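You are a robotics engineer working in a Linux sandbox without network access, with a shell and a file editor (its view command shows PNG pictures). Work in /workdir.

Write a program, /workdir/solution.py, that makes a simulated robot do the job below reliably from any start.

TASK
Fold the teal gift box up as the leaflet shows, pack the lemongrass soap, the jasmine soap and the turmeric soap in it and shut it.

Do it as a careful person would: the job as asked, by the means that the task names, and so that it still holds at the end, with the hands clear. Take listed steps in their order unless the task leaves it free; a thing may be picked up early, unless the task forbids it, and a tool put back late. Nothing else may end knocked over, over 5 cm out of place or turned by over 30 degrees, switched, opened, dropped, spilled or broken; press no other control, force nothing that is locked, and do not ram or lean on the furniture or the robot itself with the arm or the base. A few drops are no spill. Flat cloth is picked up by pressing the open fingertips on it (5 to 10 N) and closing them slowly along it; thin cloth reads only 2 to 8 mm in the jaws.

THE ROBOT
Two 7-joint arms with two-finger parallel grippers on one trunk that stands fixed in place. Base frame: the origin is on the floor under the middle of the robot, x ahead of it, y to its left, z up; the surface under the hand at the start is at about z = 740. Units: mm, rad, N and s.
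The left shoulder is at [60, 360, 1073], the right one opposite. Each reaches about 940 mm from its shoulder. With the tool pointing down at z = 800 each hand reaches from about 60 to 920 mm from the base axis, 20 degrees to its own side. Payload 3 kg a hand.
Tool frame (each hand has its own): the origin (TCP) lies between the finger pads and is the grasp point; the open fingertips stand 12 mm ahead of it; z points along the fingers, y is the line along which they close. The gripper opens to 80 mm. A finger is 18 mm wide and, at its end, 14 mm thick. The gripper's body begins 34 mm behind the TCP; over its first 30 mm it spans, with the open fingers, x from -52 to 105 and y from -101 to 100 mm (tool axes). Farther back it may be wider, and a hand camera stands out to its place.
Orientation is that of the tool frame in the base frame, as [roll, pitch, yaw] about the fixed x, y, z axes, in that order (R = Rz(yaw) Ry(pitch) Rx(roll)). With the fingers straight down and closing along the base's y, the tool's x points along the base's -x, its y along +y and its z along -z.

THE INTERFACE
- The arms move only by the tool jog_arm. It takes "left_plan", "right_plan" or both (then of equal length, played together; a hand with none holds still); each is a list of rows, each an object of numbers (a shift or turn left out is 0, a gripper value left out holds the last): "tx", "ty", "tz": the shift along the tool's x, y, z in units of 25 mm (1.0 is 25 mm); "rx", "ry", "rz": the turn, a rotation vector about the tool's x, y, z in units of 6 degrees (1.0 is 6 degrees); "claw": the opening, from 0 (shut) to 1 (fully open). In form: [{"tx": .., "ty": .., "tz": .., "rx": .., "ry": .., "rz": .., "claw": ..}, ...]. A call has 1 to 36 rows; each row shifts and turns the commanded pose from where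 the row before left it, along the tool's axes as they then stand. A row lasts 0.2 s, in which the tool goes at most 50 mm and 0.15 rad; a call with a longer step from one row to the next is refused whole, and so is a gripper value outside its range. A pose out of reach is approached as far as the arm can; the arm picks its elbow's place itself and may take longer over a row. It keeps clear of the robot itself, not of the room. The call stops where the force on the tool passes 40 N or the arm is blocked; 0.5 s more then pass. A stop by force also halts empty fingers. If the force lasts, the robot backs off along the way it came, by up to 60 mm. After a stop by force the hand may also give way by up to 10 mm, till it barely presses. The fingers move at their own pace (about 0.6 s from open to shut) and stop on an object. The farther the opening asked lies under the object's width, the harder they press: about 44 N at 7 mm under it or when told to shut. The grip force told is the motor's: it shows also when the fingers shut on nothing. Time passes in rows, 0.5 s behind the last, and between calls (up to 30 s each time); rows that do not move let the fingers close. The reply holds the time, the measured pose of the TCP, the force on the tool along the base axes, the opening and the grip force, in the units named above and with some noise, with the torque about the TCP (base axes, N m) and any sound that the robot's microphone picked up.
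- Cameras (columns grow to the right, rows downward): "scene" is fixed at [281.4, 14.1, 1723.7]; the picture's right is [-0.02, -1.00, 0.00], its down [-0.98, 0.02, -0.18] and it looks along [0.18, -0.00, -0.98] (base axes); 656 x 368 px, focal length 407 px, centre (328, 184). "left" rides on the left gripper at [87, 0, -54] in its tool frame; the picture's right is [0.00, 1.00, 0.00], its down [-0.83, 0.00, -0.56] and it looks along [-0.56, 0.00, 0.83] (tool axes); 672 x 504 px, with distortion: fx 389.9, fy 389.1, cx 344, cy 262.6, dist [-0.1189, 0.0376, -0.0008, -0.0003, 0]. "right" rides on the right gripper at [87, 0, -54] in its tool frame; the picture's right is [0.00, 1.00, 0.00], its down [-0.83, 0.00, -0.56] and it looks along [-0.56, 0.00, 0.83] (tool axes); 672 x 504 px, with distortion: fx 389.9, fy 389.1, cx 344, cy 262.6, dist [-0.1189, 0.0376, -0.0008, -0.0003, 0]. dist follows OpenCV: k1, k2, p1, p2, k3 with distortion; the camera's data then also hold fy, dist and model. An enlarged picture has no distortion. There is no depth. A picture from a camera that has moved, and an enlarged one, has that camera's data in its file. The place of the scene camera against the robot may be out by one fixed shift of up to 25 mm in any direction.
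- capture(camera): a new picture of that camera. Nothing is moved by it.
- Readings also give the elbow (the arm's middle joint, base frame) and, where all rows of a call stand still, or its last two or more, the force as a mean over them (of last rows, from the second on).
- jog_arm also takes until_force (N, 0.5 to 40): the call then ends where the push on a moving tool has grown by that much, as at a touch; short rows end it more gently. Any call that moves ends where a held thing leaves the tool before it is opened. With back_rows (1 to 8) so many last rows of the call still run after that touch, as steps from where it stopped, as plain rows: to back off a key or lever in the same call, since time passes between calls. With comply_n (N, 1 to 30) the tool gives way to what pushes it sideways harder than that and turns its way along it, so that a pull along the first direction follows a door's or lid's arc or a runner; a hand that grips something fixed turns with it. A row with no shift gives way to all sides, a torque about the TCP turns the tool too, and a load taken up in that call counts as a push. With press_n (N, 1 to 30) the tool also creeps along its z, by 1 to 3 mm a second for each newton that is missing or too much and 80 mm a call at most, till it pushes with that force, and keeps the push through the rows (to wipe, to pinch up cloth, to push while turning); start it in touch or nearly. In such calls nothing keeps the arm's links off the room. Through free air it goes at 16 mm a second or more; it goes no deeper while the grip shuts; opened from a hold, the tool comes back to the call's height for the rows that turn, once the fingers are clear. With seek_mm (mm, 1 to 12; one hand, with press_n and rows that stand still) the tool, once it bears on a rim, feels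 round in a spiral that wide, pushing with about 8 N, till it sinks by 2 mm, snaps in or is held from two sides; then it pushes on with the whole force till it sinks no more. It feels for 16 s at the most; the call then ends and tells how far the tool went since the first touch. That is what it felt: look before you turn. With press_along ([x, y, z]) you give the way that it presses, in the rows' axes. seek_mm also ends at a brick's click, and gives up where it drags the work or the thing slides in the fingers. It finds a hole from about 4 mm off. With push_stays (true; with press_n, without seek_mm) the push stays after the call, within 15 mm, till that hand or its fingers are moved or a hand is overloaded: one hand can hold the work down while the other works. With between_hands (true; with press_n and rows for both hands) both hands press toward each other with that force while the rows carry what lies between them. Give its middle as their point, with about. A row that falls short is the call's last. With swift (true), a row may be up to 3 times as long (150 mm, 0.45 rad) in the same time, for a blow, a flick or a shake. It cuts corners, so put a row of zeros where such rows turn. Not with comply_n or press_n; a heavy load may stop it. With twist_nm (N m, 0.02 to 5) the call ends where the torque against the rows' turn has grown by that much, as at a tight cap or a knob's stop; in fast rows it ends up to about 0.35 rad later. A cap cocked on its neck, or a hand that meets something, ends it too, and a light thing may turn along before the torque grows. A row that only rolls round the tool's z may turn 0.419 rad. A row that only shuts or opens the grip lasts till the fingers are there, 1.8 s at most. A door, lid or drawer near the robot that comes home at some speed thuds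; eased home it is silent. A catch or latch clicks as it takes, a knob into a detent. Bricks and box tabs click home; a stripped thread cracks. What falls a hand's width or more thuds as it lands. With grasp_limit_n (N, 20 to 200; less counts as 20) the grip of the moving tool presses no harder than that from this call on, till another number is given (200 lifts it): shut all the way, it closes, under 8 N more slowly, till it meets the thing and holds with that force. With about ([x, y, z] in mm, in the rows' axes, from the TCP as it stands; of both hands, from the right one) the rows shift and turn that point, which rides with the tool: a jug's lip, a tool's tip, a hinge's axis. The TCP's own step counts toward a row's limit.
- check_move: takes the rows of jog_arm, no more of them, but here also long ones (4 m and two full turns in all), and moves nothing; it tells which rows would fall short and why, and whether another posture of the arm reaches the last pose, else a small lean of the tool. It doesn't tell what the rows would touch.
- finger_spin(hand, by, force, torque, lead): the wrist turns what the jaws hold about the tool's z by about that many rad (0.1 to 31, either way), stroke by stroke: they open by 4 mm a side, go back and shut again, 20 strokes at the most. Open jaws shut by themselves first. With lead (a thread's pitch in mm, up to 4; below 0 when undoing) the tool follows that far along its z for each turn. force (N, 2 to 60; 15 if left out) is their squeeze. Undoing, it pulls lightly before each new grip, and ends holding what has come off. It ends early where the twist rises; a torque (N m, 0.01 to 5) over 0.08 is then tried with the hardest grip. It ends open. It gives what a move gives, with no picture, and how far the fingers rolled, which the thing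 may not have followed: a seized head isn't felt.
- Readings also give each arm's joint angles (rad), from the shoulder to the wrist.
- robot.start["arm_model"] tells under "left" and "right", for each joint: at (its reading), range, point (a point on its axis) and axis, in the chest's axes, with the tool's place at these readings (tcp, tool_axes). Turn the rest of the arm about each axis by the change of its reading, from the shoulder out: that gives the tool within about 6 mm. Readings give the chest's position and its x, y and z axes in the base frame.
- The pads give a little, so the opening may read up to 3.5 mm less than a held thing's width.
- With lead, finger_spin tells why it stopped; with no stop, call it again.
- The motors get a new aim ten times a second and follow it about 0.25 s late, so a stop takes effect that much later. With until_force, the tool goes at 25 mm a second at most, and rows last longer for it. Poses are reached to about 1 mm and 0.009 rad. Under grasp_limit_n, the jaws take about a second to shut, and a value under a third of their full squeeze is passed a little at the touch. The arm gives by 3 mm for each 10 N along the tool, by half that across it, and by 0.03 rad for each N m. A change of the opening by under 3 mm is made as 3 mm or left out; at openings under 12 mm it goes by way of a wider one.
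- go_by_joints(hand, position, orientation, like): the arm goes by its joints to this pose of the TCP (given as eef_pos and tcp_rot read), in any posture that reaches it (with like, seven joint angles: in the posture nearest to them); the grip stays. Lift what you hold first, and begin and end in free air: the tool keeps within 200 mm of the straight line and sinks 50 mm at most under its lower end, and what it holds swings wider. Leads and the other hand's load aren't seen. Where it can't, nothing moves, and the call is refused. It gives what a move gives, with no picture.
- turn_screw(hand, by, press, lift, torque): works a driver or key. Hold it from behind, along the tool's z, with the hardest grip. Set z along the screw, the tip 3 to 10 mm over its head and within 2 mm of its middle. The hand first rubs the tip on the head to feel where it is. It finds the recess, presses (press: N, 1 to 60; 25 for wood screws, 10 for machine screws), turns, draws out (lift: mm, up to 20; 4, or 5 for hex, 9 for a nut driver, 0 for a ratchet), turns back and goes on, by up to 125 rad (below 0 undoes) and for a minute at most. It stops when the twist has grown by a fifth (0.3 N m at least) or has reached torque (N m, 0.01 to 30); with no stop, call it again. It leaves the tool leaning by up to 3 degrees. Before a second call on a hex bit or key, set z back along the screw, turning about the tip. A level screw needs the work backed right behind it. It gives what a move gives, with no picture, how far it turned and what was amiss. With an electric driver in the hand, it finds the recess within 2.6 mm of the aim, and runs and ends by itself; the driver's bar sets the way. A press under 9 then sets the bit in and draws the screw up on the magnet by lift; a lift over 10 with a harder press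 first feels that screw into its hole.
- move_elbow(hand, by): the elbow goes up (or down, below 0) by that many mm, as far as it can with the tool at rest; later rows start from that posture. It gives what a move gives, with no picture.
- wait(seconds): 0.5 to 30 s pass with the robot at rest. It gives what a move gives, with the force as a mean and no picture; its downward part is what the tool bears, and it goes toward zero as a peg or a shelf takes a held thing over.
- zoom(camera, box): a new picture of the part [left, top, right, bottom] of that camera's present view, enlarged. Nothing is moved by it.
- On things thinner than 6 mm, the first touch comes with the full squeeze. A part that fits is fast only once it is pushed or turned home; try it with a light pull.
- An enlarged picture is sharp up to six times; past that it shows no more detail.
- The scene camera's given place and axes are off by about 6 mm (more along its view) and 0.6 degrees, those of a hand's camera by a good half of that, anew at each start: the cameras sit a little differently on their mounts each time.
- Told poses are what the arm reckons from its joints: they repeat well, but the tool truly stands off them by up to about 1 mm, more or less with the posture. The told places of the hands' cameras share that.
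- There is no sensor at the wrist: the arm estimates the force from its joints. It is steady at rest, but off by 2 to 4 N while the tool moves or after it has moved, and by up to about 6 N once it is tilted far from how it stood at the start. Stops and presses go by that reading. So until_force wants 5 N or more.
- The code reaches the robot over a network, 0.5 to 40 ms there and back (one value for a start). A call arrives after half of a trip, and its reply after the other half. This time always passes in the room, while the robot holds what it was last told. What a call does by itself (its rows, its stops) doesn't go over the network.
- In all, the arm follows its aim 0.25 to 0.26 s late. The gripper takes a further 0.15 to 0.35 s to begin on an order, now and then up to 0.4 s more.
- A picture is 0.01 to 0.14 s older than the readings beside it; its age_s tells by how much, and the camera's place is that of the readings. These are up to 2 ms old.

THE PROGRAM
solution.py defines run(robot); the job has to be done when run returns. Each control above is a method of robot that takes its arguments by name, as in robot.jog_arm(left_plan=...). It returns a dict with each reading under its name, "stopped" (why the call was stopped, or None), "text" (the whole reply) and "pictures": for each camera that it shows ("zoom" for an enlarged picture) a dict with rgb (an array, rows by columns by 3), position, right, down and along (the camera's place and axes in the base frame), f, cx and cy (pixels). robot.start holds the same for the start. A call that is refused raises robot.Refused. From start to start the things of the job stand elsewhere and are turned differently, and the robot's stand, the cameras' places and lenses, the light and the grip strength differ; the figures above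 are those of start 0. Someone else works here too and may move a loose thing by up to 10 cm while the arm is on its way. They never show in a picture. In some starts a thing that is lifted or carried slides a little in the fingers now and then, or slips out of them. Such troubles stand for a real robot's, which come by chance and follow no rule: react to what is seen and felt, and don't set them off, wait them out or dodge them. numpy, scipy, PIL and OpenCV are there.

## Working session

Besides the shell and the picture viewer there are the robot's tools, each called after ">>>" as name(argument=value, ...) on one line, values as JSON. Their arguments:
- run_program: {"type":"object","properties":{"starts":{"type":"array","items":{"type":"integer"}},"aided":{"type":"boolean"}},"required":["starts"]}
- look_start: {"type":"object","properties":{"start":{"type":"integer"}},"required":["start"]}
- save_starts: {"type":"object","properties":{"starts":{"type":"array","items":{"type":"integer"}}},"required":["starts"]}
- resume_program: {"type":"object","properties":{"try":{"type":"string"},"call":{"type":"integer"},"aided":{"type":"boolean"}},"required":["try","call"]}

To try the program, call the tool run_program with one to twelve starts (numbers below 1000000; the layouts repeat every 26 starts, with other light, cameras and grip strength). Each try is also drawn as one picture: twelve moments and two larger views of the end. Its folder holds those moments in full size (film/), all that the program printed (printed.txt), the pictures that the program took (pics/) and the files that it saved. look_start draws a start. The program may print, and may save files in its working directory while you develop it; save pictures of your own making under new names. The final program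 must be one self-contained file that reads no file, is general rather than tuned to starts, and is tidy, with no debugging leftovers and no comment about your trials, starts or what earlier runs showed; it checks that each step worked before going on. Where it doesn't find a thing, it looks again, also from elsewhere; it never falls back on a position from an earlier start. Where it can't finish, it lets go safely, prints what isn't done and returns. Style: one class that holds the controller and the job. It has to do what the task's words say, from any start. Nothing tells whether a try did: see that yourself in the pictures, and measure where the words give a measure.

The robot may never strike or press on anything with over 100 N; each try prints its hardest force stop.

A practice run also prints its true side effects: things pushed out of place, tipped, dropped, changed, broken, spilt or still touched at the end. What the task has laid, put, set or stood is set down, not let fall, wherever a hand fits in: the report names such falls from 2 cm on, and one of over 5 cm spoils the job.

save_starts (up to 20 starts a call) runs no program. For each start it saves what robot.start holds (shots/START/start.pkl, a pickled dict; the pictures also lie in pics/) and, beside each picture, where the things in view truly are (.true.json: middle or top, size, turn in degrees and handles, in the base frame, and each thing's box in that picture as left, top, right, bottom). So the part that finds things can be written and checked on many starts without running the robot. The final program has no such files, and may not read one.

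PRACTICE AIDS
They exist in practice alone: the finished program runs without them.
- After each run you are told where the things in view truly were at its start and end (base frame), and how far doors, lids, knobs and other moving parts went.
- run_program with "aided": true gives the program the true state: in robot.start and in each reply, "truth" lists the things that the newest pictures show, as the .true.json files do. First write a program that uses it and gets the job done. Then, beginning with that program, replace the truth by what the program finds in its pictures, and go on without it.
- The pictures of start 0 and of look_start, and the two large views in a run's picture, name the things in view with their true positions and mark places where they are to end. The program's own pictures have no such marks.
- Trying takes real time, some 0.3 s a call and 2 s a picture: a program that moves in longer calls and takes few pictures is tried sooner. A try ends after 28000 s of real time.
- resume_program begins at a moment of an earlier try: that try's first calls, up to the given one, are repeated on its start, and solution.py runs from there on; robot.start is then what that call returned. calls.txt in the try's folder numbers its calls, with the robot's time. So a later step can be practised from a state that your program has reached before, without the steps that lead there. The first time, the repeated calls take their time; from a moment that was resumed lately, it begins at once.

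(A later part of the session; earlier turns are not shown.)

```bash
cd /workdir; wc -l src/job.py; sed -n 1,420p src/job.py
```

```text
1245 src/job.py
"""Fold the teal gift box, pack the three soaps into it and shut it.

Lengths are in mm and angles in degrees.  The box's frame has its origin under the middle
of the box's floor, u towards the lid, v to the left and z up from the table.  A hand's pose
is (x, y, z, azimuth, lean x, lean y): the middle of its fingertips, the direction in which
its camera stands out, and how far its wrist leans from the vertical.
"""
import re

import cv2
import numpy as np
from scipy.optimize import least_squares, minimize
from scipy.spatial.transform import Rotation

TABLE = 740.0
BOARD = 3.0             # thickness of the card
TIP = 12.4              # from the TCP to the fingertips
FINGER = 13.5           # thickness of a fingertip
SPRING = 3.1            # N for each mm that the arm is told to sink into something firm
SIDE = {"left": 1, "right": -1}
OTHER = {"left": "right", "right": "left"}
BASE = (0.0, 0.0, 0.0)  # the base frame as a place (x, y, yaw)
STILL = {}

# The flat blank.  Each panel has a parent and a convex outline whose first edge is its crease.
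PANELS = {
    "floor": (None, [(-61.5, -96.5), (61.5, -96.5), (61.5, 96.5), (-61.5, 96.5)]),
    "front wall": ("floor", [(-61.5, -98), (-61.5, 98), (-100.5, 98), (-100.5, -98)]),
    "wall top": ("front wall", [(-100.5, -93.5), (-100.5, 93.5), (-107.5, 93.5), (-107.5, -93.5)]),
    "inner wall": ("wall top", [(-107.5, -93.5), (-107.5, 93.5), (-144, 90.5), (-144, -90.5)]),
    "back wall": ("floor", [(61.5, -96.5), (61.5, 96.5), (100.5, 96.5), (100.5, -96.5)]),
    "lid": ("back wall", [(100.5, -92), (100.5, 92), (213.5, 92), (213.5, -92)]),
    "flap": ("lid", [(213.5, -86), (213.5, 86), (243, 75.5), (243, -75.5)]),
}
PAIRED_PANELS = {
    "{} side": ("floor", [(-58.5, 96.5), (58.5, 96.5), (58.5, 135.5), (-58.5, 135.5)]),
    "{} front ear": ("{} side", [(-58.2, 100), (-58.2, 133.5), (-87.7, 133.5), (-107.7, 124), (-107.7, 100)]),
    "{} back ear": ("{} side", [(58.2, 100), (58.2, 133.5), (85.2, 133.5), (105.2, 124), (105.2, 100)]),
    "{} wing": ("lid", [(108, 92), (208, 92), (195, 122.5), (142, 122.5), (130, 116.5), (120.5, 110),
                        (113, 103), (109, 97)]),
    "{} tab": ("inner wall", [(-144, 36), (-144, 69), (-147, 67.5), (-147, 37.5)]),
}
PANELS.update({name.format(hand): (parent.format(hand), [(u, sign * v) for u, v in outline])
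               for hand, sign in SIDE.items() for name, (parent, outline) in PAIRED_PANELS.items()})
MIDDLE = 48.0           # u of the flat blank's middle

# Kinds of pixel and their colours as (ln red/green, ln blue/green).
WOOD, TEAL, WHITE, GREEN, ORANGE, DARK, HIDDEN = range(7)
COLOURS = np.array([(0.36, -0.54), (-0.95, 0.0), (0.03, -0.07), (-0.8, -0.95), (0.62, -1.15)], np.float32)
BOX_WORTH = np.float32([-1, 1, -0.5, 0, 0, 0, 0])  # how far each kind speaks for the box being there

# Each soap's colour and the v of its place in the box, in the order of packing.
SOAPS = {"lemongrass": (GREEN, 54.0), "jasmine": (WHITE, 0.0), "turmeric": (ORANGE, -54.0)}
SOAP_U = 3.0
SOAP_LENGTH, SOAP_WIDTH, SOAP_HEIGHT, SOAP_BAND = 68.0, 44.0, 24.0, 26.0

# Card springs back, so a crease is bent beyond its angle.  For each kind of panel: the angle
# that it should keep, how much less will do, and how far it is bent at first and at most.
CREASES = {"side": (86, 5, 159, 168), "ear": (86, 14, 146, 148), "wing": (95, 7, 165, 174),
           "flap": (54, 12, 112, 140), "wall": (47, 12, 92, 92)}
KEPT = 0.66             # the share of any further bending that a crease keeps

# The shapes in which the front wall and the lid come to rest, from flat to finished.
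FRONT_STATES = [dict(zip(("front wall", "wall top", "inner wall"), angles)) for angles in (
    (0, 0, 0), (14, 0, 0), (30, 3, 2), (50, 20, 5), (50, 38, 12), (50, 55, 28), (40, 55, 45), (50, 55, 62), (90, 87, 92))]
LID_STATES = [{"back wall": wall, "lid": lid, "flap": 88 if lid > 85 else 54}
              for wall in (40, 48, 56, 88) for lid in range(0, 97, 8)]

# The hand's outermost points: along its azimuth, across it, and over the fingertips.
HAND = np.array([(x, sign * y, z) for x, y, z in ((107, 15, 60), (19, 101, 46), (-19, 101, 46), (-53, 17, 55), (0, 54, 0))
                 for sign in (1, -1)])


def ray(angle):
    """The unit vector in a plane at this angle."""
    return np.array([np.cos(np.radians(angle)), np.sin(np.radians(angle))])


def wrap(angle, period=360):
    return (angle + period / 2) % period - period / 2


def turned(vector):
    """The rotation matrix of a rotation vector in degrees."""
    return Rotation.from_rotvec(np.radians(vector)).as_matrix()


def unit(vectors):
    return vectors / np.linalg.norm(vectors, axis=-1, keepdims=True)


def placed(place, points):
    """Points (u, v) of the frame at place (x, y, yaw), in the base frame."""
    return np.asarray(points, float) @ turned((0, 0, place[2]))[:2, :2].T + place[:2]


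def within(place, points):
    """Points (x, y) of the base frame, in the frame at place."""
    return (np.asarray(points, float) - place[:2]) @ turned((0, 0, place[2]))[:2, :2]


def attitude(pose):
    """The tool's axes at a pose."""
    return turned((-pose[5], pose[4], 0)) @ turned((0, 0, pose[3])) @ np.diag([1.0, -1.0, -1.0])


def on_lid(wall, lid, along, out=BOARD / 2):
    """The (u, z) of a point on the lid's outside, at these angles of the back wall and the lid."""
    return (61.5, BOARD / 2) + 39 * ray(wall) + along * ray(wall + lid) + out * ray(wall + lid - 90)


class GiftBoxJob:
    def __init__(self, robot):
        self.robot = robot
        self.troubles = (RuntimeError, robot.Refused)
        self.reading = robot.start
        self.arm_model = robot.start["arm_model"]
        self.split = np.zeros(2)                              # how far each arm truly stands off the mean of both
        self.aim = {hand: self.pose(hand) for hand in SIDE}
        self.mount = {hand: np.zeros(6) for hand in SIDE}     # each hand camera's shift and turn
        self.calibrated = False
        self.front_edge = None                                # x of the table's near edge
        self.far_edge = None                                  # (y, x) along the far end of the free table
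        self.place = np.zeros(3)                              # the box's (x, y, yaw)
        self.angle = dict.fromkeys(PANELS, 0.0)
        self.creased = []                                     # the panels whose angles are followed
        self.bend = {kind: crease[2] for kind, crease in CREASES.items()}
        self.clicks = 0
        self.soaps = {}                                       # each soap's (x, y, yaw)
        self.packed = []
        self.load = None                                      # the hand that holds a soap, and where it took it
        self.build_model()

    # ------------------------------------------------------------------ moving

    def pose(self, hand):
        """The hand's measured pose."""
        axes = Rotation.from_euler("xyz", self.reading[hand + "_tcp_rot"]).as_matrix()
        tip = np.array(self.reading[hand + "_eef_pos"]) + TIP * axes[:, 2] + (*(SIDE[hand] * self.split), -TABLE)
        tilt = np.degrees(np.arccos(np.clip(-axes[2, 2], -1, 1)))
        lean = -tilt * axes[:2, 2] / max(np.hypot(*axes[:2, 2]), 1e-9)
        across = turned((lean[1], -lean[0], 0)) @ axes[:, 0]
        middle = 135 * SIDE[hand]
        return np.array([*tip, middle + wrap(np.degrees(np.arctan2(across[1], across[0])) - middle), *lean])

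    def to(self, u, v, z, azimuth, lean=(0, 0), pace=35, claw=None, frame=None):
        """A step to a pose in the box's frame or in another, at so many mm a row."""
        frame = self.place if frame is None else frame
        pose = np.array([*placed(frame, (u, v)), z, azimuth + frame[2], *placed((0, 0, frame[2]), lean)])
        return {"pose": pose, "pace": pace, "claw": claw}

    @staticmethod
    def shifted(step, by, **changes):
        """The step, shifted along the base's axes."""
        return {**step, "pose": step["pose"] + np.r_[by, 0, 0, 0], **changes}

    def spread(self, hand, steps):
        """Steps as one pose and opening for each row."""
        rows, last = [], self.aim[hand]
        for step in steps:
            pose = step.get("pose", last)
            change = pose - last
            turn = abs(change[3]) + np.hypot(*change[4:])
            count = int(np.ceil(max(1, np.linalg.norm(change[:3]) / step.get("pace", 35), turn / 8) - 1e-6))
            rows += [{"pose": last + change * (i + 1) / count, "claw": step.get("claw")} for i in range(count)]
            last = pose
        return rows

    def plan(self, hand, rows):
        """Rows of poses as jog_arm takes them; the hand's aim follows."""
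        plan = []
        for row in rows:
            before, after = attitude(self.aim[hand]), attitude(row["pose"])
            shift = row["pose"][:3] - self.aim[hand][:3] - TIP * (after[:, 2] - before[:, 2])
            turn = np.degrees(Rotation.from_matrix(before.T @ after).as_rotvec())
            values = zip(("tx", "ty", "tz", "rx", "ry", "rz"), [*(before.T @ shift / 25), *(turn / 6)])
            plan.append({key: float(value) for key, value in values if abs(value) > 1e-7})
            if row["claw"] is not None:
                plan[-1]["claw"] = row["claw"] / 80
            self.aim[hand] = row["pose"]
        return plan

    def move(self, steps, may_stop=False, **options):
        """Play the steps of one hand or of both together.

        A stop is an error unless may_stop is set; then its reason is returned.
        """
        while any(steps.values()):
            rows = {hand: self.spread(hand, path) for hand, path in steps.items()}
            count = min(36, max(map(len, rows.values())))
            plans = {hand + "_plan": (self.plan(hand, path[:count]) + [{}] * count)[:count]
                     for hand, path in rows.items()}
            self.reading = self.robot.jog_arm(**plans, **options)
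            self.clicks += "".join(re.findall(r"heard:.*", self.reading["text"])).count("click")
            stop = self.reading["stopped"] or ("out of reach" in self.reading["text"] and "a pose is out of reach")
            if stop:
                self.aim.update({hand: self.pose(hand) for hand in rows})
                if may_stop:
                    return stop
                if "held thing" not in stop:
                    raise RuntimeError(stop)
                count = int(re.search(r"row (\d+)", stop).group(1)) - 1
            steps = {hand: path[count:] for hand, path in rows.items()}
        return None

    def go(self, hand, *steps, **options):
        return self.move({hand: steps}, **options)

    def pause(self, seconds):
        self.reading = self.robot.wait(seconds=seconds)

    def ascent(self, hand, height, pace=25):
        """Steps that take the hand straight up, gently at first."""
        here = {"pose": self.aim[hand]}
        climb = height - here["pose"][2]
        return [self.shifted(here, (0, 0, min(climb, 12)), pace=4), self.shifted(here, (0, 0, climb), pace=pace)] * int(climb > 1)

    def rise(self, hand, height, pace=25):
        self.go(hand, *self.ascent(hand, height, pace))

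    def approach(self, hand, step, height=110):
        """Bring the hand over a step's pose at a safe height, then down to it."""
        climb = max(height - step["pose"][2], 0)
        self.go(hand, *self.ascent(hand, step["pose"][2] + climb), self.shifted(step, (0, 0, climb), pace=35))
        if np.linalg.norm((self.aim[hand] - self.pose(hand))[:3]) > 3:
            self.pause(0.5)
            self.aim[hand] = self.pose(hand)
        if climb:
            self.go(hand, self.shifted(step, (0, 0, min(climb, 40)), pace=25), {**step, "pace": 10})

    def land(self, hand, step, force):
        """Set the fingertips slowly on a surface, which they touch at the step's pose, and press."""
        for _ in range(3):
            path = [self.shifted(step, (0, 0, z), pace=pace)
                    for z, pace in ((7, 10), (3, 2), (-1.2, 0.6), (-max(force / SPRING, 1.2), 1.5))]
            stop = self.go(hand, *path, STILL, STILL, may_stop=True)
            if self.pose(hand)[2] > step["pose"][2] + 8:
                break
            if not stop:
                return self.pose(hand)[2]
        raise RuntimeError(f"the {hand} hand finds no footing")

    def arm_shape(self, hand, joints):
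        """The TCP, the tool's axes and the elbow's outward swing at these joint angles."""
        model = self.arm_model[hand]
        axes, origin, points = np.eye(3), np.array(self.reading["chest position"], float), []
        for point, axis, at, joint in zip(np.array(model["point"]), np.array(model["axis"]), model["at"], joints):
            points.append(axes @ point + origin)
            turn = turned(unit(axis) * np.degrees(joint - at))
            origin, axes = origin + axes @ (point - turn @ point), axes @ turn
        reach, elbow = unit(points[4] - points[0]), points[3] - points[0]
        up = unit((0, 0, 1) - reach * reach[2])
        swing = np.degrees(np.arctan2(SIDE[hand] * elbow @ np.cross(up, reach), elbow @ up))
        return axes @ model["tcp"] + origin, axes @ np.array(model["tool_axes"]).T, swing

    def set_elbow(self, hand, y=None):
        """Turn the elbow out for work here and at y near the middle, to keep the forearms apart; else up, clear of the walls."""
        joints = self.reading[hand + "_joint angles"]
        swing = 0 if y is None else np.interp(max(SIDE[hand] * y, SIDE[hand] * self.aim[hand][1]), (140, 300), (46, 0))
        if swing - 15 < self.arm_shape(hand, joints)[2] < max(swing + 5, 18):
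            return
        self.rise(hand, 270, 35)    # the hand dips and sways on the way
        axes = attitude(self.aim[hand])
        tcp = self.aim[hand][:3] - (*(SIDE[hand] * self.split), -TABLE) - TIP * axes[:, 2]

        def miss(trial):
            position, tool, now = self.arm_shape(hand, trial)
            return np.r_[position - tcp, 200 * Rotation.from_matrix(tool @ axes.T).as_rotvec(), 0.3 * (now - swing)]

        low, high = np.array(self.arm_model[hand]["range"]).T + [[0.1], [-0.1]]
        seed = np.r_[np.array([-0.4, 0.9, 1.0, 0, -1.3, 0]) * swing / 50 + (0, 0, 0, 2.3, 0, 0.8), joints[6]]
        like = least_squares(miss, np.clip(seed, low + 0.01, high - 0.01), bounds=(low, high)).x
        try:
            self.reading = self.robot.go_by_joints(hand=hand, position=tcp.tolist(), like=like.tolist(),
                                                   orientation=Rotation.from_matrix(axes).as_euler("xyz").tolist())
        except self.robot.Refused:
            return
        if self.reading["stopped"]:
            self.aim[hand] = self.pose(hand)
            raise RuntimeError(self.reading["stopped"])

    def stand_by(self):
        """Take both hands to where they wait, high beside the box, with their cameras on it."""
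        for hand in sorted(SIDE, key=lambda hand: -self.aim[hand][2]):
            step = self.to(30, SIDE[hand] * 125, 180, SIDE[hand] * 90, claw=80, frame=(*self.place[:2], 0))
            self.approach(hand, step)
            self.set_elbow(hand, step["pose"][1])
            if self.aim[hand][2] > 181:
                self.go(hand, step)

    def stand_back(self, x, ys):
        """Take the hands high up to these ys, where their cameras overlook the table."""
        self.move({hand: self.ascent(hand, 270, 35) for hand in ys})
        for hand in ys:
            self.set_elbow(hand)
        self.move({hand: [self.to(x, y, 400, SIDE[hand] * 90, (0, -SIDE[hand] * 15), claw=80, frame=BASE)]
                   for hand, y in ys.items()})

    def let_go(self):
        """Put back a soap that is still held, open the fingers and lift both hands clear."""
        for hand in SIDE:
            self.aim[hand] = self.pose(hand)
        if self.load and self.holds(self.load[0]):
            hand, origin = self.load
            self.rise(hand, 61)
            self.go(hand, self.shifted(origin, (0, 0, 61 - origin["pose"][2]), pace=20), may_stop=True)
            self.lower(hand, origin)
        self.load = None
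        for hand in sorted(SIDE, key=lambda hand: -self.aim[hand][2]):
            for _ in range(3):
                here, width = {"pose": self.aim[hand]}, self.reading[hand + "_grip_width"]
                steps = [self.shifted(here, (0, 0, z), pace=pace, claw=min(80, width + more))
                         for z, pace, more in ((0, 4, 8), (8, 4, 16), (18, 4, 36), (max(20, 180 - here["pose"][2]), 10, 80))]
                stop = self.go(hand, *steps, may_stop=True)
                if not stop:
                    break
                if "reach" in stop:     # too near the robot's own body
                    x, y, z, azimuth = self.aim[hand][:4]
                    self.go(hand, self.to(x + 40, y, z + 15, azimuth, pace=10, frame=BASE), may_stop=True)

    # ------------------------------------------------------------------ pictures

    def look(self, hand):
        """A picture from a hand's camera, with the kind of each pixel and its amount of teal."""
        view = dict(self.robot.capture(camera=hand)["pictures"][hand], hand=hand)
        self.sort_pixels(view, self.pose(hand), self.reading[hand + "_grip_width"])
        return view

    def sort_pixels(self, view, pose, opening):
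        image = cv2.GaussianBlur(view["rgb"].astype(np.float32), (0, 0), 0.8)
        colour = np.log((image[..., ::2] + 3) / (image[..., 1:2] + 3))
        kind = ((colour[..., None, :] - COLOURS) ** 2).sum(-1).argmin(-1).astype(np.uint8)
        # The lamp's gloss pales a colour but leaves the differences of its parts.
        light = image.sum(-1)
        red, green, blue = np.moveaxis(image, -1, 0)
        warmth, redness = (np.percentile(np.r_[(red - other)[kind == WOOD], 60], 90) for other in (blue, green))
        kind[(kind == WHITE) & (red - blue > 0.47 * warmth)] = WOOD
        kind[(kind == WHITE) & (np.minimum(green - red, green - blue) > 0.17 * warmth)] = GREEN
        kind[(kind == WHITE) & (blue - red > 0.3 * warmth)] = TEAL
        kind[(kind == WOOD) & (red - green > 1.25 * redness)] = ORANGE
        kind[(light < 45) | ((kind == WHITE) & (light < 0.75 * np.median(light)))] = DARK
        for sign in SIDE.values():
            corners = np.array([(x, sign * (opening / 2 + y), z) for x in (-9.5, 9.5)
                                for y, z in ((-1, 0), (14, 0), (-1, -20), (27, -28), (6, -48), (29, -48))])
            hull = cv2.convexHull(self.project(view, pose[:3] + corners @ attitude(pose).T).astype(np.int32))
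            cv2.fillConvexPoly(kind, hull, HIDDEN)
        view.update(kind=kind, teal=image @ np.float32([-0.72, 0.5, 0.5]))

    def camera(self, view):
        """The camera's place over the table and its axes, corrected for how it sits on the hand."""
        hand, axes = view["hand"], np.column_stack([view["right"], view["down"], view["along"]])
        eye = view["position"] + axes @ self.mount[hand][:3] + (*(SIDE[hand] * self.split), -TABLE)
        return eye, axes @ turned(self.mount[hand][3:])

    def project(self, view, points):
        """The pixels at which points (x, y, z over the table) appear."""
        eye, axes = self.camera(view)
        seen = (points - eye) @ axes
        x, y = np.clip(np.moveaxis(seen[..., :2] / np.maximum(seen[..., 2:], 1), -1, 0), -3, 3)
        k1, k2, p1, p2, k3 = view.get("dist", (0,) * 5)
        r2 = x * x + y * y
        bulge = 1 + r2 * (k1 + r2 * (k2 + r2 * k3))
        x, y = x * bulge + 2 * p1 * x * y + p2 * (r2 + 2 * x * x), y * bulge + 2 * p2 * x * y + p1 * (r2 + 2 * y * y)
        pixels = np.stack([view["f"] * x + view["cx"], view.get("fy", view["f"]) * y + view["cy"]], -1)
        return (pixels - 0.5).astype(np.float32)

    def kinds_at(self, view, points):
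        return cv2.remap(view["kind"], self.project(view, points), None, cv2.INTER_NEAREST, borderValue=HIDDEN)

    def chart(self, views, height):
        """The kinds of pixel on a level plane, each from the nearest view that shows it, and the plane's grid."""
        grid = np.stack(np.meshgrid(np.arange(120, 1040, 4.0), np.arange(-620, 621, 4.0), height, indexing="ij"), -1)[:, :, 0]
        kinds = np.array([self.kinds_at(view, grid) for view in views])
        away = np.array([np.linalg.norm(grid - self.camera(view)[0], axis=-1) for view in views])
        return np.take_along_axis(kinds, (away + 1e4 * (kinds == HIDDEN)).argmin(0)[None], 0)[0], grid

    def overlap(self, views, worths, shapes):
        """The worth of all pixels that some convex shapes cover, and their number."""
        total = area = 0.0
        for view, worth in zip(views, worths):
            canvas = np.zeros(worth.shape, np.uint8)
            for corners in shapes:
                hull = cv2.convexHull(np.round(16 * self.project(view, corners)).astype(np.int32))
                cv2.fillConvexPoly(canvas, hull, 1, shift=4)
            covered = cv2.countNonZero(canvas)
            total += cv2.mean(worth, canvas)[0] * covered
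            area += covered
        return total, area

    def match(self, views, worth, shapes_at, seeds, stride):
        """The place near one of the seeds at which a shape's outline best covers its colours, and how well."""
        worths = [cv2.GaussianBlur(np.float32(worth)[view["kind"]], (0, 0), 1.5) for view in views]

        def cost(place):
            return -self.overlap(views, worths, shapes_at(place))[0]

        fits = [minimize(cost, seed, method="Nelder-Mead", options={
            "initial_simplex": seed + np.vstack([np.zeros(3), stride * np.eye(3)]), "xatol": 0.3, "fatol": 20})
            for seed in sorted(np.array(seeds, float), key=cost)[:4]]
        best = min(fits, key=lambda fit: fit.fun).x
        total, area = self.overlap(views, worths, shapes_at(best))
        return np.array([*best[:2], wrap(best[2])]), total / max(area, 1)

    # ------------------------------------------------------------------ the box's model

    def build_model(self):
        """Each panel's crease, corners and faces, and points along all edges."""
        self.hinge, self.corners, self.faces = {}, {}, {}
        owners, points, tangents, inwards = [], [], [], []
        for index, (name, (_, outline)) in enumerate(PANELS.items()):
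            flat = np.array([(u, v, 0.0) for u, v in outline])
            spans = np.roll(flat, -1, 0) - flat
            normals = unit(np.cross(spans, (0, 0, 1)))
            normals *= np.sign(normals[0] @ (flat[0] - flat.mean(0)))
            creases = [np.array(other[:2]) for key, (parent, other) in PANELS.items() if name in (key, parent)]
            folded = [any(np.abs((ends - start[:2]) @ normal[:2]).max() < 0.6
                          and np.linalg.norm(ends[1] - ends[0]) > 0.6 * np.linalg.norm(span) for ends in creases)
                      for start, span, normal in zip(flat, spans, normals)]
            self.hinge[name] = flat[0] + (0, 0, BOARD / 2), np.cross((0, 0, 1), normals[0])
            self.corners[name] = np.vstack([flat, flat + (0, 0, BOARD)])
```

```bash
cd /workdir; sed -n 420,830p src/job.py
```

```text
            self.corners[name] = np.vstack([flat, flat + (0, 0, BOARD)])
            self.faces[name] = (np.vstack([normals, (0, 0, -1), (0, 0, 1)]),
                                np.r_[(normals * flat).sum(1), 0, BOARD], np.r_[folded, True, True])
            for start, span, normal in zip(flat, spans, normals):
                count = max(1, int(np.linalg.norm(span) / 5))
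                for share in (np.arange(count) + 0.5) / count:
                    for z in (0, BOARD):
                        owners.append(index)
                        points.append(start + share * span + (0, 0, z))
                        tangents.append(unit(span))
                        inwards.append(-normal)
        self.edge_points = tuple(map(np.array, (owners, points, tangents, inwards)))

    def panel_poses(self, place, angle):
        """The axes and origin of each panel, as two arrays."""
        poses = {None: (turned((0, 0, place[2])), np.array([*place[:2], 0]))}
        for name, (parent, _) in PANELS.items():
            (axes, origin), (point, axis) = poses[parent], self.hinge[name]
            turn = turned(axis * angle[name])
            poses[name] = axes @ turn, origin + axes @ (point - turn @ point)
        return tuple(np.array([poses[name][part] for name in PANELS]) for part in (0, 1))

    def box_shapes(self, place, angle=None):
        return [corners @ axes.T + origin
                for corners, axes, origin in zip(self.corners.values(), *self.panel_poses(place, angle or self.angle))]

    def cast(self, poses, eye, targets):
        """For rays from the eye to targets: how much of the way they meet the box, and whether it is teal there."""
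        nearest, teal = np.full(len(targets), np.inf), np.zeros(len(targets), bool)
        for (normals, levels, printed), axes, origin in zip(self.faces.values(), *poses):
            slope = (targets - eye) @ axes @ normals.T + 1e-9
            way = (levels - normals @ ((eye - origin) @ axes)) / slope
            entries = np.where(slope < 0, way, 0)
            entry = entries.max(1)
            hit = entry < np.minimum(np.where(slope > 0, way, np.inf).min(1), nearest)
            nearest[hit], teal[hit] = entry[hit], printed[entries.argmax(1)[hit]]
        return nearest, teal

    def find_edges(self, view, angle, reach, only="floor"):
        """Where the picture shows the edges at which the model's teal ends.

        Gives the edge points that should be in view, how far off each was found (in mm or, from afar, in pixels;
        nan if not within reach), the plane through the camera in which it lies, and whether it runs along u.
        """
        poses = self.panel_poses(self.place, angle)
        owners, points, tangents, inwards = self.edge_points
        family = [only]
        for name, (parent, _) in PANELS.items():
            family += [name] * (parent in family)
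        chosen = np.flatnonzero(np.isin(list(PANELS), family)[owners])
        points, tangents, inwards = (np.einsum("nij,nj->ni", poses[0][owners[chosen]], vectors[chosen])
                                     for vectors in (points, tangents, inwards))
        points += poses[1][owners[chosen]]
        eye, axes = self.camera(view)
        depth = np.linalg.norm(points - eye, axis=1)
        pixel = depth / view["f"]
        out = unit(np.cross(points - eye, tangents))
        out *= np.where((out * inwards).sum(1) > 0, -1, 1)[:, None]
        keep = self.kinds_at(view, (points - 2.5 * pixel[:, None] * out)[None])[0] != HIDDEN
        for offset in (-1, 1, -2.5, 2.5):
            way, teal = self.cast(poses, eye, (points + offset * pixel[:, None] * out)[keep])
            keep[keep] = ~teal if offset > 0 else teal & (np.abs(way - 1) * depth[keep] < 8)
        if not keep.any():
            return chosen[keep], np.zeros(0), np.zeros((0, 3)), np.zeros(0, bool)
        chosen, points, tangents, out, pixel = (part[keep] for part in (chosen, points, tangents, out, pixel))

        offsets = np.maximum(reach, 3 * pixel)[:, None] * np.linspace(-1, 1, 61)

        def across(pixels):
            return points[:, None] + (offsets + pixels * pixel[:, None])[..., None] * out[:, None]

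        inner, before, after, outer = (cv2.remap(view["teal"], self.project(view, across(pixels)), None, cv2.INTER_LINEAR)
                                       for pixels in (-2, -0.7, 0.7, 2))
        inside, outside = self.kinds_at(view, across(-2)), self.kinds_at(view, across(2))
        fall = before - after
        peak = (fall >= np.roll(fall, 1, 1)) & (fall > np.roll(fall, -1, 1))
        peak &= (inside == TEAL) & (outside != HIDDEN) & (outer < 0.55 * inner) & (fall > 0.25 * (inner - outer))
        peak[:, [0, -1]] = False
        best = np.where(peak, np.abs(offsets), np.inf).argmin(1)
        miss = np.where(peak.any(1), offsets[np.arange(len(best)), best], np.nan)
        planes = unit(np.cross(points + np.nan_to_num(miss)[:, None] * out - eye, tangents)) @ axes
        telling = peak.any(1) | (np.isin(inside[:, 30], (TEAL, WOOD)) & np.isin(outside[:, 30], (TEAL, WOOD)))
        lengthwise = np.abs(tangents[:, :2] @ ray(self.place[2])) > 0.7
        return tuple(part[telling] for part in (chosen, miss / np.maximum(pixel, 1), planes, lengthwise))

    def fit_box(self, views, reaches=(7, 4, 2.5)):
        """Fit the box's place and creases to pictures, at first the cameras' mounts too; tells whether they agree."""
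        free = list(self.creased)
        before = np.r_[self.place, self.split, [self.angle[name] for name in free]]
        likely, slack, share = before, [30] * 3 + [0.5] * 2 + [3] * len(free), 0.55
        if not self.calibrated:
            before, likely = np.r_[before, self.mount["left"], self.mount["right"]], np.r_[before, np.zeros(12)]
            slack, share, reaches = slack + ([3.5] * 3 + [0.35] * 3) * 2, 0.82, (14, 9, *reaches)

        def adopt(values):
            self.place, self.split = np.array([*values[:2], wrap(values[2])]), values[3:5]
            self.angle = {**self.angle, **dict(zip(free, values[5:]))}
            if not self.calibrated:
                self.mount = dict(zip(SIDE, values[-12:].reshape(2, 6)))

        def errors(values, edges, scale):
            adopt(values)
            axes, origins = self.panel_poses(self.place, self.angle)
            parts = [(values - likely) / slack]
            for view, (chosen, found, planes, _) in zip(views, edges):
                owners = self.edge_points[0][chosen]
                points = np.einsum("nij,nj->ni", axes[owners], self.edge_points[1][chosen]) + origins[owners]
                eye, camera = self.camera(view)
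                miss = (((points - eye) @ camera) * planes).sum(1)[np.isfinite(found)]
                parts.append(scale * np.sign(miss) * np.sqrt(np.log1p((miss / scale) ** 2)))
            return np.concatenate(parts)

        values = before
        for reach in reaches:
            edges = [self.find_edges(view, self.angle, reach) for view in views]
            values = least_squares(errors, values, args=(edges, reach / 3), max_nfev=15).x
            adopt(values)
        edges = [self.find_edges(view, self.angle, 3) for view in views]
        miss, lengthwise = (np.concatenate([edge[part] for edge in edges]) for part in (1, 3))
        close = np.abs(np.nan_to_num(miss, nan=9)) < 2
        self.agreement = [(close[group].sum(), group.sum()) for group in (lengthwise, ~lengthwise)]
        if close.sum() < 40 or any(group.sum() > 30 and close[group].mean() < share for group in (lengthwise, ~lengthwise)):
            adopt(before)
            return False
        for hand, sign in SIDE.items():
            self.aim[hand] = self.aim[hand] + np.r_[sign * (self.split - before[3:5]), 0, 0, 0, 0]
        return True

    def read_creases(self, views, states):
        """Adopt that one of several states, each some panels' angles, which best agrees with the pictures."""
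        worths = [BOX_WORTH[view["kind"]] for view in views]

        def agreement(state):
            angle = {**self.angle, **state}
            misses = np.concatenate([self.find_edges(view, angle, 4, next(iter(state)))[1] for view in views])
            covered = self.overlap(views, worths, self.box_shapes(self.place, angle))[0]
            return (np.exp(-(np.nan_to_num(misses, nan=9) / 2) ** 2) - 0.35).sum() + covered / 200

        self.angle.update(max(states, key=agreement))
        self.creased += [name for name in states[0] if name not in self.creased]

    # ------------------------------------------------------------------ finding things

    def overview(self, x=550, outs=(380, 200)):
        views = []
        for out in outs:
            self.stand_back(x, {hand: sign * out for hand, sign in SIDE.items()})
            views += [self.look(hand) for hand in SIDE]
        return views

    def find_table(self, views):
        """The table's near edge, and how far it is free before the leaflet or the wall."""
        kinds, grid = self.chart(views, 0)
        xs, ys = grid[:, 0, 0], grid[0, :, 1]
        middle = kinds[:, np.abs(ys) < 400]
        rows = np.isin(middle, (WOOD, TEAL)).sum(1) > 0.6 * np.maximum((middle != HIDDEN).sum(1), 20)
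        self.front_edge = xs[np.convolve(rows, np.ones(10), "valid").argmax()]
        wood = cv2.morphologyEx(np.uint8(kinds == WOOD), cv2.MORPH_OPEN, np.ones((2, 2)))
        wood_beyond = cv2.dilate(wood, np.ones((30, 1)), anchor=(0, 0))
        white = cv2.morphologyEx(np.uint8(kinds == WHITE), cv2.MORPH_OPEN, np.ones((3, 3)))
        blocked = (white > wood_beyond) & (xs > self.front_edge + 400)[:, None]
        blocked[-1] = True
        self.far_edge = ys, cv2.medianBlur(np.float32(xs[blocked.argmax(0)])[None], 5)[0]

    def room(self, y, spread):
        """The x up to which the table is free between y - spread and y + spread."""
        ys, xs = self.far_edge
        return xs[np.abs(ys - np.clip(y, ys[0], ys[-1])) <= spread].min()

    def find_box(self, views):
        """Look for the box anywhere on the table."""
        kinds, grid = self.chart(views, BOARD)
        teal = np.uint8((kinds == TEAL) & (grid[..., 0] < self.far_edge[1]))
        count, labels, stats, _ = cv2.connectedComponentsWithStats(cv2.morphologyEx(teal, cv2.MORPH_CLOSE, np.ones((3, 3))))
        if count < 2:
            return False
        middle = grid[labels == 1 + stats[1:, cv2.CC_STAT_AREA].argmax()].mean(0)[:2]
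        corners = np.vstack(self.box_shapes(BASE))[:, :2]
        offset = (corners.min(0) + corners.max(0)) / 2
        seeds = [(*(middle - placed((0, 0, yaw), offset)), yaw) for yaw in range(0, 360, 15)]
        place, share = self.match(views, BOX_WORTH, self.box_shapes, seeds, 12)
        if share < 0.4:
            return False
        self.place = place
        return self.fit_box(views, reaches=(12, 7, 4))

    def measure(self, views, states=()):
        """Find the box where it was or else anywhere, in one of these states; tells whether it was found."""
        place, angle = self.place, dict(self.angle)
        guesses = [{}, *states[::len(states) // 4 + 1]]
        for find, guess in [(self.fit_box, {})] + [(self.find_box, guess) for guess in guesses]:
            self.angle.update(guess)
            found = find(views)
            if states:
                self.read_creases(views, states)
                found = self.fit_box(views)
            if found:
                return True
            self.place, self.angle = place, dict(angle)
        return False

    def confirm(self):
        """Make sure, just before touching it, that the box is still where it was."""
        views = [self.look(hand) for hand in SIDE]
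        if not self.fit_box(views):
            place, share = self.match(views, BOX_WORTH, self.box_shapes, [self.place], 8)
            if share < 0.25 or (np.abs(place - self.place) > (5, 5, 3)).any():
                raise RuntimeError("the box has moved")

    def survey(self, states=()):
        """Find the box and the loose soaps from high up, and from other places if one does not show."""
        for x in (550, 430, 660):
            views = self.overview(x)
            if not self.creased:
                self.find_table(views)
            if not self.measure(views, states):
                missing = "the box"
                continue
            missing = " and ".join(f"the {name} soap" for name in self.loose() if not self.find_soap(views, name))
            if not missing:
                return
        raise RuntimeError(f"{missing} cannot be found")

    def calibrate(self):
        """Learn how the cameras sit on the hands from several views of the flat blank."""
        for x in (550, 430, 660):
            views = self.overview(x)
            self.find_table(views)
            if not self.find_box(views):
                continue
            frame = (*placed(self.place, (MIDDLE, 0)), 0)
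            for hand, sign in SIDE.items():
                self.stand_back(500, {OTHER[hand]: -sign * max(380, 330 - sign * frame[1])})
                for azimuth, lean, distance in ((90, -20, 330), (10, -12, 280), (90, 5, 230), (170, 0, 280)):
                    step = self.to(0, 0, 0, sign * azimuth, lean * ray(sign * azimuth), claw=80, frame=frame)
                    eye = np.array([87, 0, -54 - TIP]) + distance * np.array([-0.56, 0, 0.83])
                    self.go(hand, self.shifted(step, -attitude(step["pose"]) @ eye))
                    views.append(self.look(hand))
            if self.fit_box(views):
                self.calibrated = True
                return
        raise RuntimeError("the flat box cannot be found")

    @staticmethod
    def soap_ends(place, heights):
        """The corners of the two ends that a soap's paper band leaves bare."""
        end = np.array([(u, v) for u in (SOAP_BAND, SOAP_LENGTH - 1) for v in (1 - SOAP_WIDTH, SOAP_WIDTH - 1)] * 2) / 2
        return [np.column_stack([placed(place, way * end), np.repeat(heights, 4)]) for way in (1, -1)]

    def find_soap(self, views, name, near=None):
        """Look for a soap, anywhere or near a point; tells whether it was found."""
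        colour = SOAPS[name][0]
        kinds, grid = self.chart(views, 18)
        own = np.float32(kinds == colour)
        score = cv2.GaussianBlur(own * (grid[..., 0] > self.front_edge), (0, 0), 5, borderType=cv2.BORDER_CONSTANT)
        if colour == WHITE:     # neither the band of another soap nor the leaflet or a wall
            score -= cv2.GaussianBlur(np.float32(np.isin(kinds, (GREEN, ORANGE))), (0, 0), 5)
            score -= 1.5 * cv2.blur(own, (37, 37), borderType=cv2.BORDER_REPLICATE)
        score[grid[..., 0] > self.far_edge[1] - 15] = 0
        if near is not None:
            score[np.linalg.norm(grid[..., :2] - near, axis=-1) > 130] = 0
        if score.max() < 0.15:
            return False
        middle = grid.reshape(-1, 3)[score.argmax(), :2]
        worth = np.array([-1, -1, 0, -1, -1, -0.2, 0])
        worth[colour] = 1
        heights = (BOARD + 18, BOARD + SOAP_HEIGHT) if self.in_tray(middle) else (0, SOAP_HEIGHT)   # walls hide its sides
        seeds = [(*placed((*middle, yaw), (u, v)), yaw) for yaw in range(0, 180, 15) for u in range(-24, 25, 12) for v in (-9, 0, 9)]
        place, share = self.match(views, worth, lambda place: self.soap_ends(place, heights), seeds, 6)
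        self.share = share
        if share < 0.35:
            return False
        self.soaps[name] = place
        return True

    def in_tray(self, point):
        return self.locked() and bool((np.abs(within(self.place, point)) < (58, 95)).all())

    def loose(self):
        return [name for name in SOAPS if name not in self.packed]

    def cluttered(self, views):
        """Whether a soap lies where the hands work."""
        kinds, grid = self.chart(views, 18)
        soap = cv2.blur(np.float32(np.isin(kinds, (WHITE, GREEN, ORANGE))), (9, 9)) > 0.75
        u, v = np.abs(within(self.place, grid[soap, :2])).T
        x = grid[soap, 0]
        return bool(((v < 170) & ((u > 70) | (v > 105)) & (x > self.front_edge + 30) & (x < self.room(0, 200) - 20)).any())

    # ------------------------------------------------------------------ moving soaps

    def holds(self, hand):
        return self.reading[hand + "_grip_width"] > 15 and self.reading[hand + "_grasp_force"] > 5

    def from_shoulder(self, point):
        """The way to a point on the table from the shoulder on its side."""
        model = self.arm_model["left" if point[1] > 0 else "right"]
        return point[:2] - np.add(self.reading["chest position"], model["point"][0])[:2]

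    def cramped(self, point, margin=0):
        """Whether a point is too near a shoulder for an upright hand."""
        return np.linalg.norm(self.from_shoulder(point)) < 315 + margin

    def choose_grip(self, hand, place, spans):
        """The azimuth, span and lean at which to take a soap: clear of the leaflet, and leaning away from a near shoulder."""
        way, lean = unit(self.from_shoulder(place)), 25 * self.cramped(place)
        heading = np.degrees(np.arctan2(way[1], way[0]))

        def merit(grip):
            azimuth, span = grip
            points = placed((*place[:2], azimuth), HAND[:, :2])
            clearance = min(self.room(y, 12) + 0.4 * z - x for (x, y), z in zip(points, HAND[:, 2]))
            return (min(clearance, 25) - 5 * spans.index(span) - 0.02 * abs(azimuth - SIDE[hand] * 90)
                    - 5 * lean * ray(azimuth) @ way)

        grips = [(place[2] + turn, span) for span in spans for turn in range(90 * (span == SOAP_LENGTH) - 540, 541, 180)]
        azimuth, span = max((grip for grip in grips if 0 < SIDE[hand] * (grip[0] - heading) < 230), key=merit)
        return azimuth, span, -lean * ray(azimuth)

    def grasp(self, name, spans, height):
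        """Take a soap across one of these spans, with the fingertips so high over its base; gives the hand."""
        for _ in range(4):
            before = self.soaps[name]
            hand = "left" if before[1] > 0 else "right"
            azimuth, span, lean = self.choose_grip(hand, before, spans)
            self.stand_back(self.station() + 130, {OTHER[hand]: -SIDE[hand] * 260})
            self.rise(hand, 150)
            self.set_elbow(hand)
            self.go(hand, self.to(*self.aim[hand][:3], azimuth, lean, frame=BASE))
            self.approach(hand, self.to(*before[:2], 100, azimuth, lean, claw=80, frame=BASE), height=130)
            if not self.find_soap([self.look(hand)], name, before[:2]):
                self.go(hand, self.to(*before[:2], 170, azimuth, lean, frame=BASE))
                if not self.find_soap([self.look(hand)], name, before[:2]):
                    raise RuntimeError(f"the {name} soap is gone")
            place = self.soaps[name]
            turn = wrap(place[2] - before[2], 180)
            if np.linalg.norm((place - before)[:2]) < 12 and abs(turn) < 12:
                break
        else:
            raise RuntimeError(f"the {name} soap does not lie still")
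        floor, opening = (BOARD, 75) if self.in_tray(place[:2]) else (0, 80)
        step = self.to(*place[:2], floor + height, azimuth + turn, placed((0, 0, turn), lean), pace=3, claw=opening, frame=BASE)
        self.go(hand, self.shifted(step, (0, 0, 38 - height), pace=15))
        self.go(hand, step, until_force=10)
        self.go(hand, {"claw": 0}, STILL, STILL, grasp_limit_n=30)
        if abs(self.reading[hand + "_grip_width"] - span) > 6:
            raise RuntimeError(f"the {name} soap is not in the fingers")
        self.load = hand, {**step, "claw": None}
        return hand

    def carry(self, hand, *steps):
        if self.go(hand, *steps, may_stop=True) or not self.holds(hand):
            raise RuntimeError("a soap has slipped or met something")

    def lower(self, hand, step):
        """Lower a soap to a step's pose, or till it bears on something; gives the height that is left."""
        self.go(hand, self.shifted(step, (0, 0, 5), pace=5), self.shifted(step, (0, 0, -0.7), pace=1), STILL,
                until_force=10, may_stop=True)
        return self.pose(hand)[2] - step["pose"][2]

    def put(self, hand, step, opening):
        """Set the soap that the hand holds down at a step's pose."""
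        if self.lower(hand, step) > 8:
            raise RuntimeError("a soap does not go down to its place")
        self.go(hand, {"claw": opening}, STILL, grasp_limit_n=200)
        self.load = None
        self.rise(hand, 50, pace=6)
        self.rise(hand, 130)

    def park(self, name):
        """Move a soap to the nearest spot where it is in nobody's way."""
        hand = self.grasp(name, (SOAP_WIDTH, SOAP_LENGTH), 6)
        (x, y, z, azimuth, *lean), sign = self.aim[hand], SIDE[hand]
        others = [self.soaps[other][:2] for other in self.loose() if other != name]
        last = self.room(0, 500) - 165
        spots = sorted(((u, sign * v) for u in np.arange(last, max(self.front_edge + 70, 290), -20) for v in range(280, 501, 20)),
                       key=lambda spot: np.hypot(spot[0] - x, spot[1] - y))
        spot = next((spot for spot in spots if all(np.linalg.norm(other - spot) > 120 for other in others)
                     and not self.in_the_way(spot, margin=20)), None)
        if spot is None:
            raise RuntimeError(f"there is no room for the {name} soap")

        def at(x, y, lift, pace=25):
            return self.to(x, y, z + lift, azimuth, lean, pace=pace, frame=BASE)

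        self.carry(hand, at(x, y, 32, 10), at(min(x, spot[0]), y, 32), at(*spot, 32))
        self.put(hand, at(*spot, 6 - z), 80)
        self.soaps[name][:2] = spot

    # ------------------------------------------------------------------ moving the box

    def station(self):
        """The x at which the box is worked on: all on the table, with room for the hands before the leaflet."""
        if self.locked():
            return min(max(345, self.room(0, 110) - 315), max(480, self.front_edge + 80))
        return min(self.room(0, 110) - 275, max(480, self.front_edge + 182))

    def next_place(self, place, stride, swing):
        """Where to slide the box next on its way to the station, or None if it is there.

        A box that is far off is first drawn back from the leaflet, then centred, then turned.
        """
        if self.is_shut() or (np.abs(place - (self.station(), 0, 0)) < (9, 20, 4)).all():
            return None
        here = np.array([*placed(place, (MIDDLE, 0)), place[2]])
        goal = np.array([self.station() + MIDDLE, 0, 0])
        if abs(here[1]) > 60 or abs(here[2]) > 10:
            goal[0] = min(goal[0], self.room(0, 240) - 240)
            if here[0] > goal[0] + 20:
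                goal[1:] = here[1:]
            elif abs(here[1]) > 40:
```

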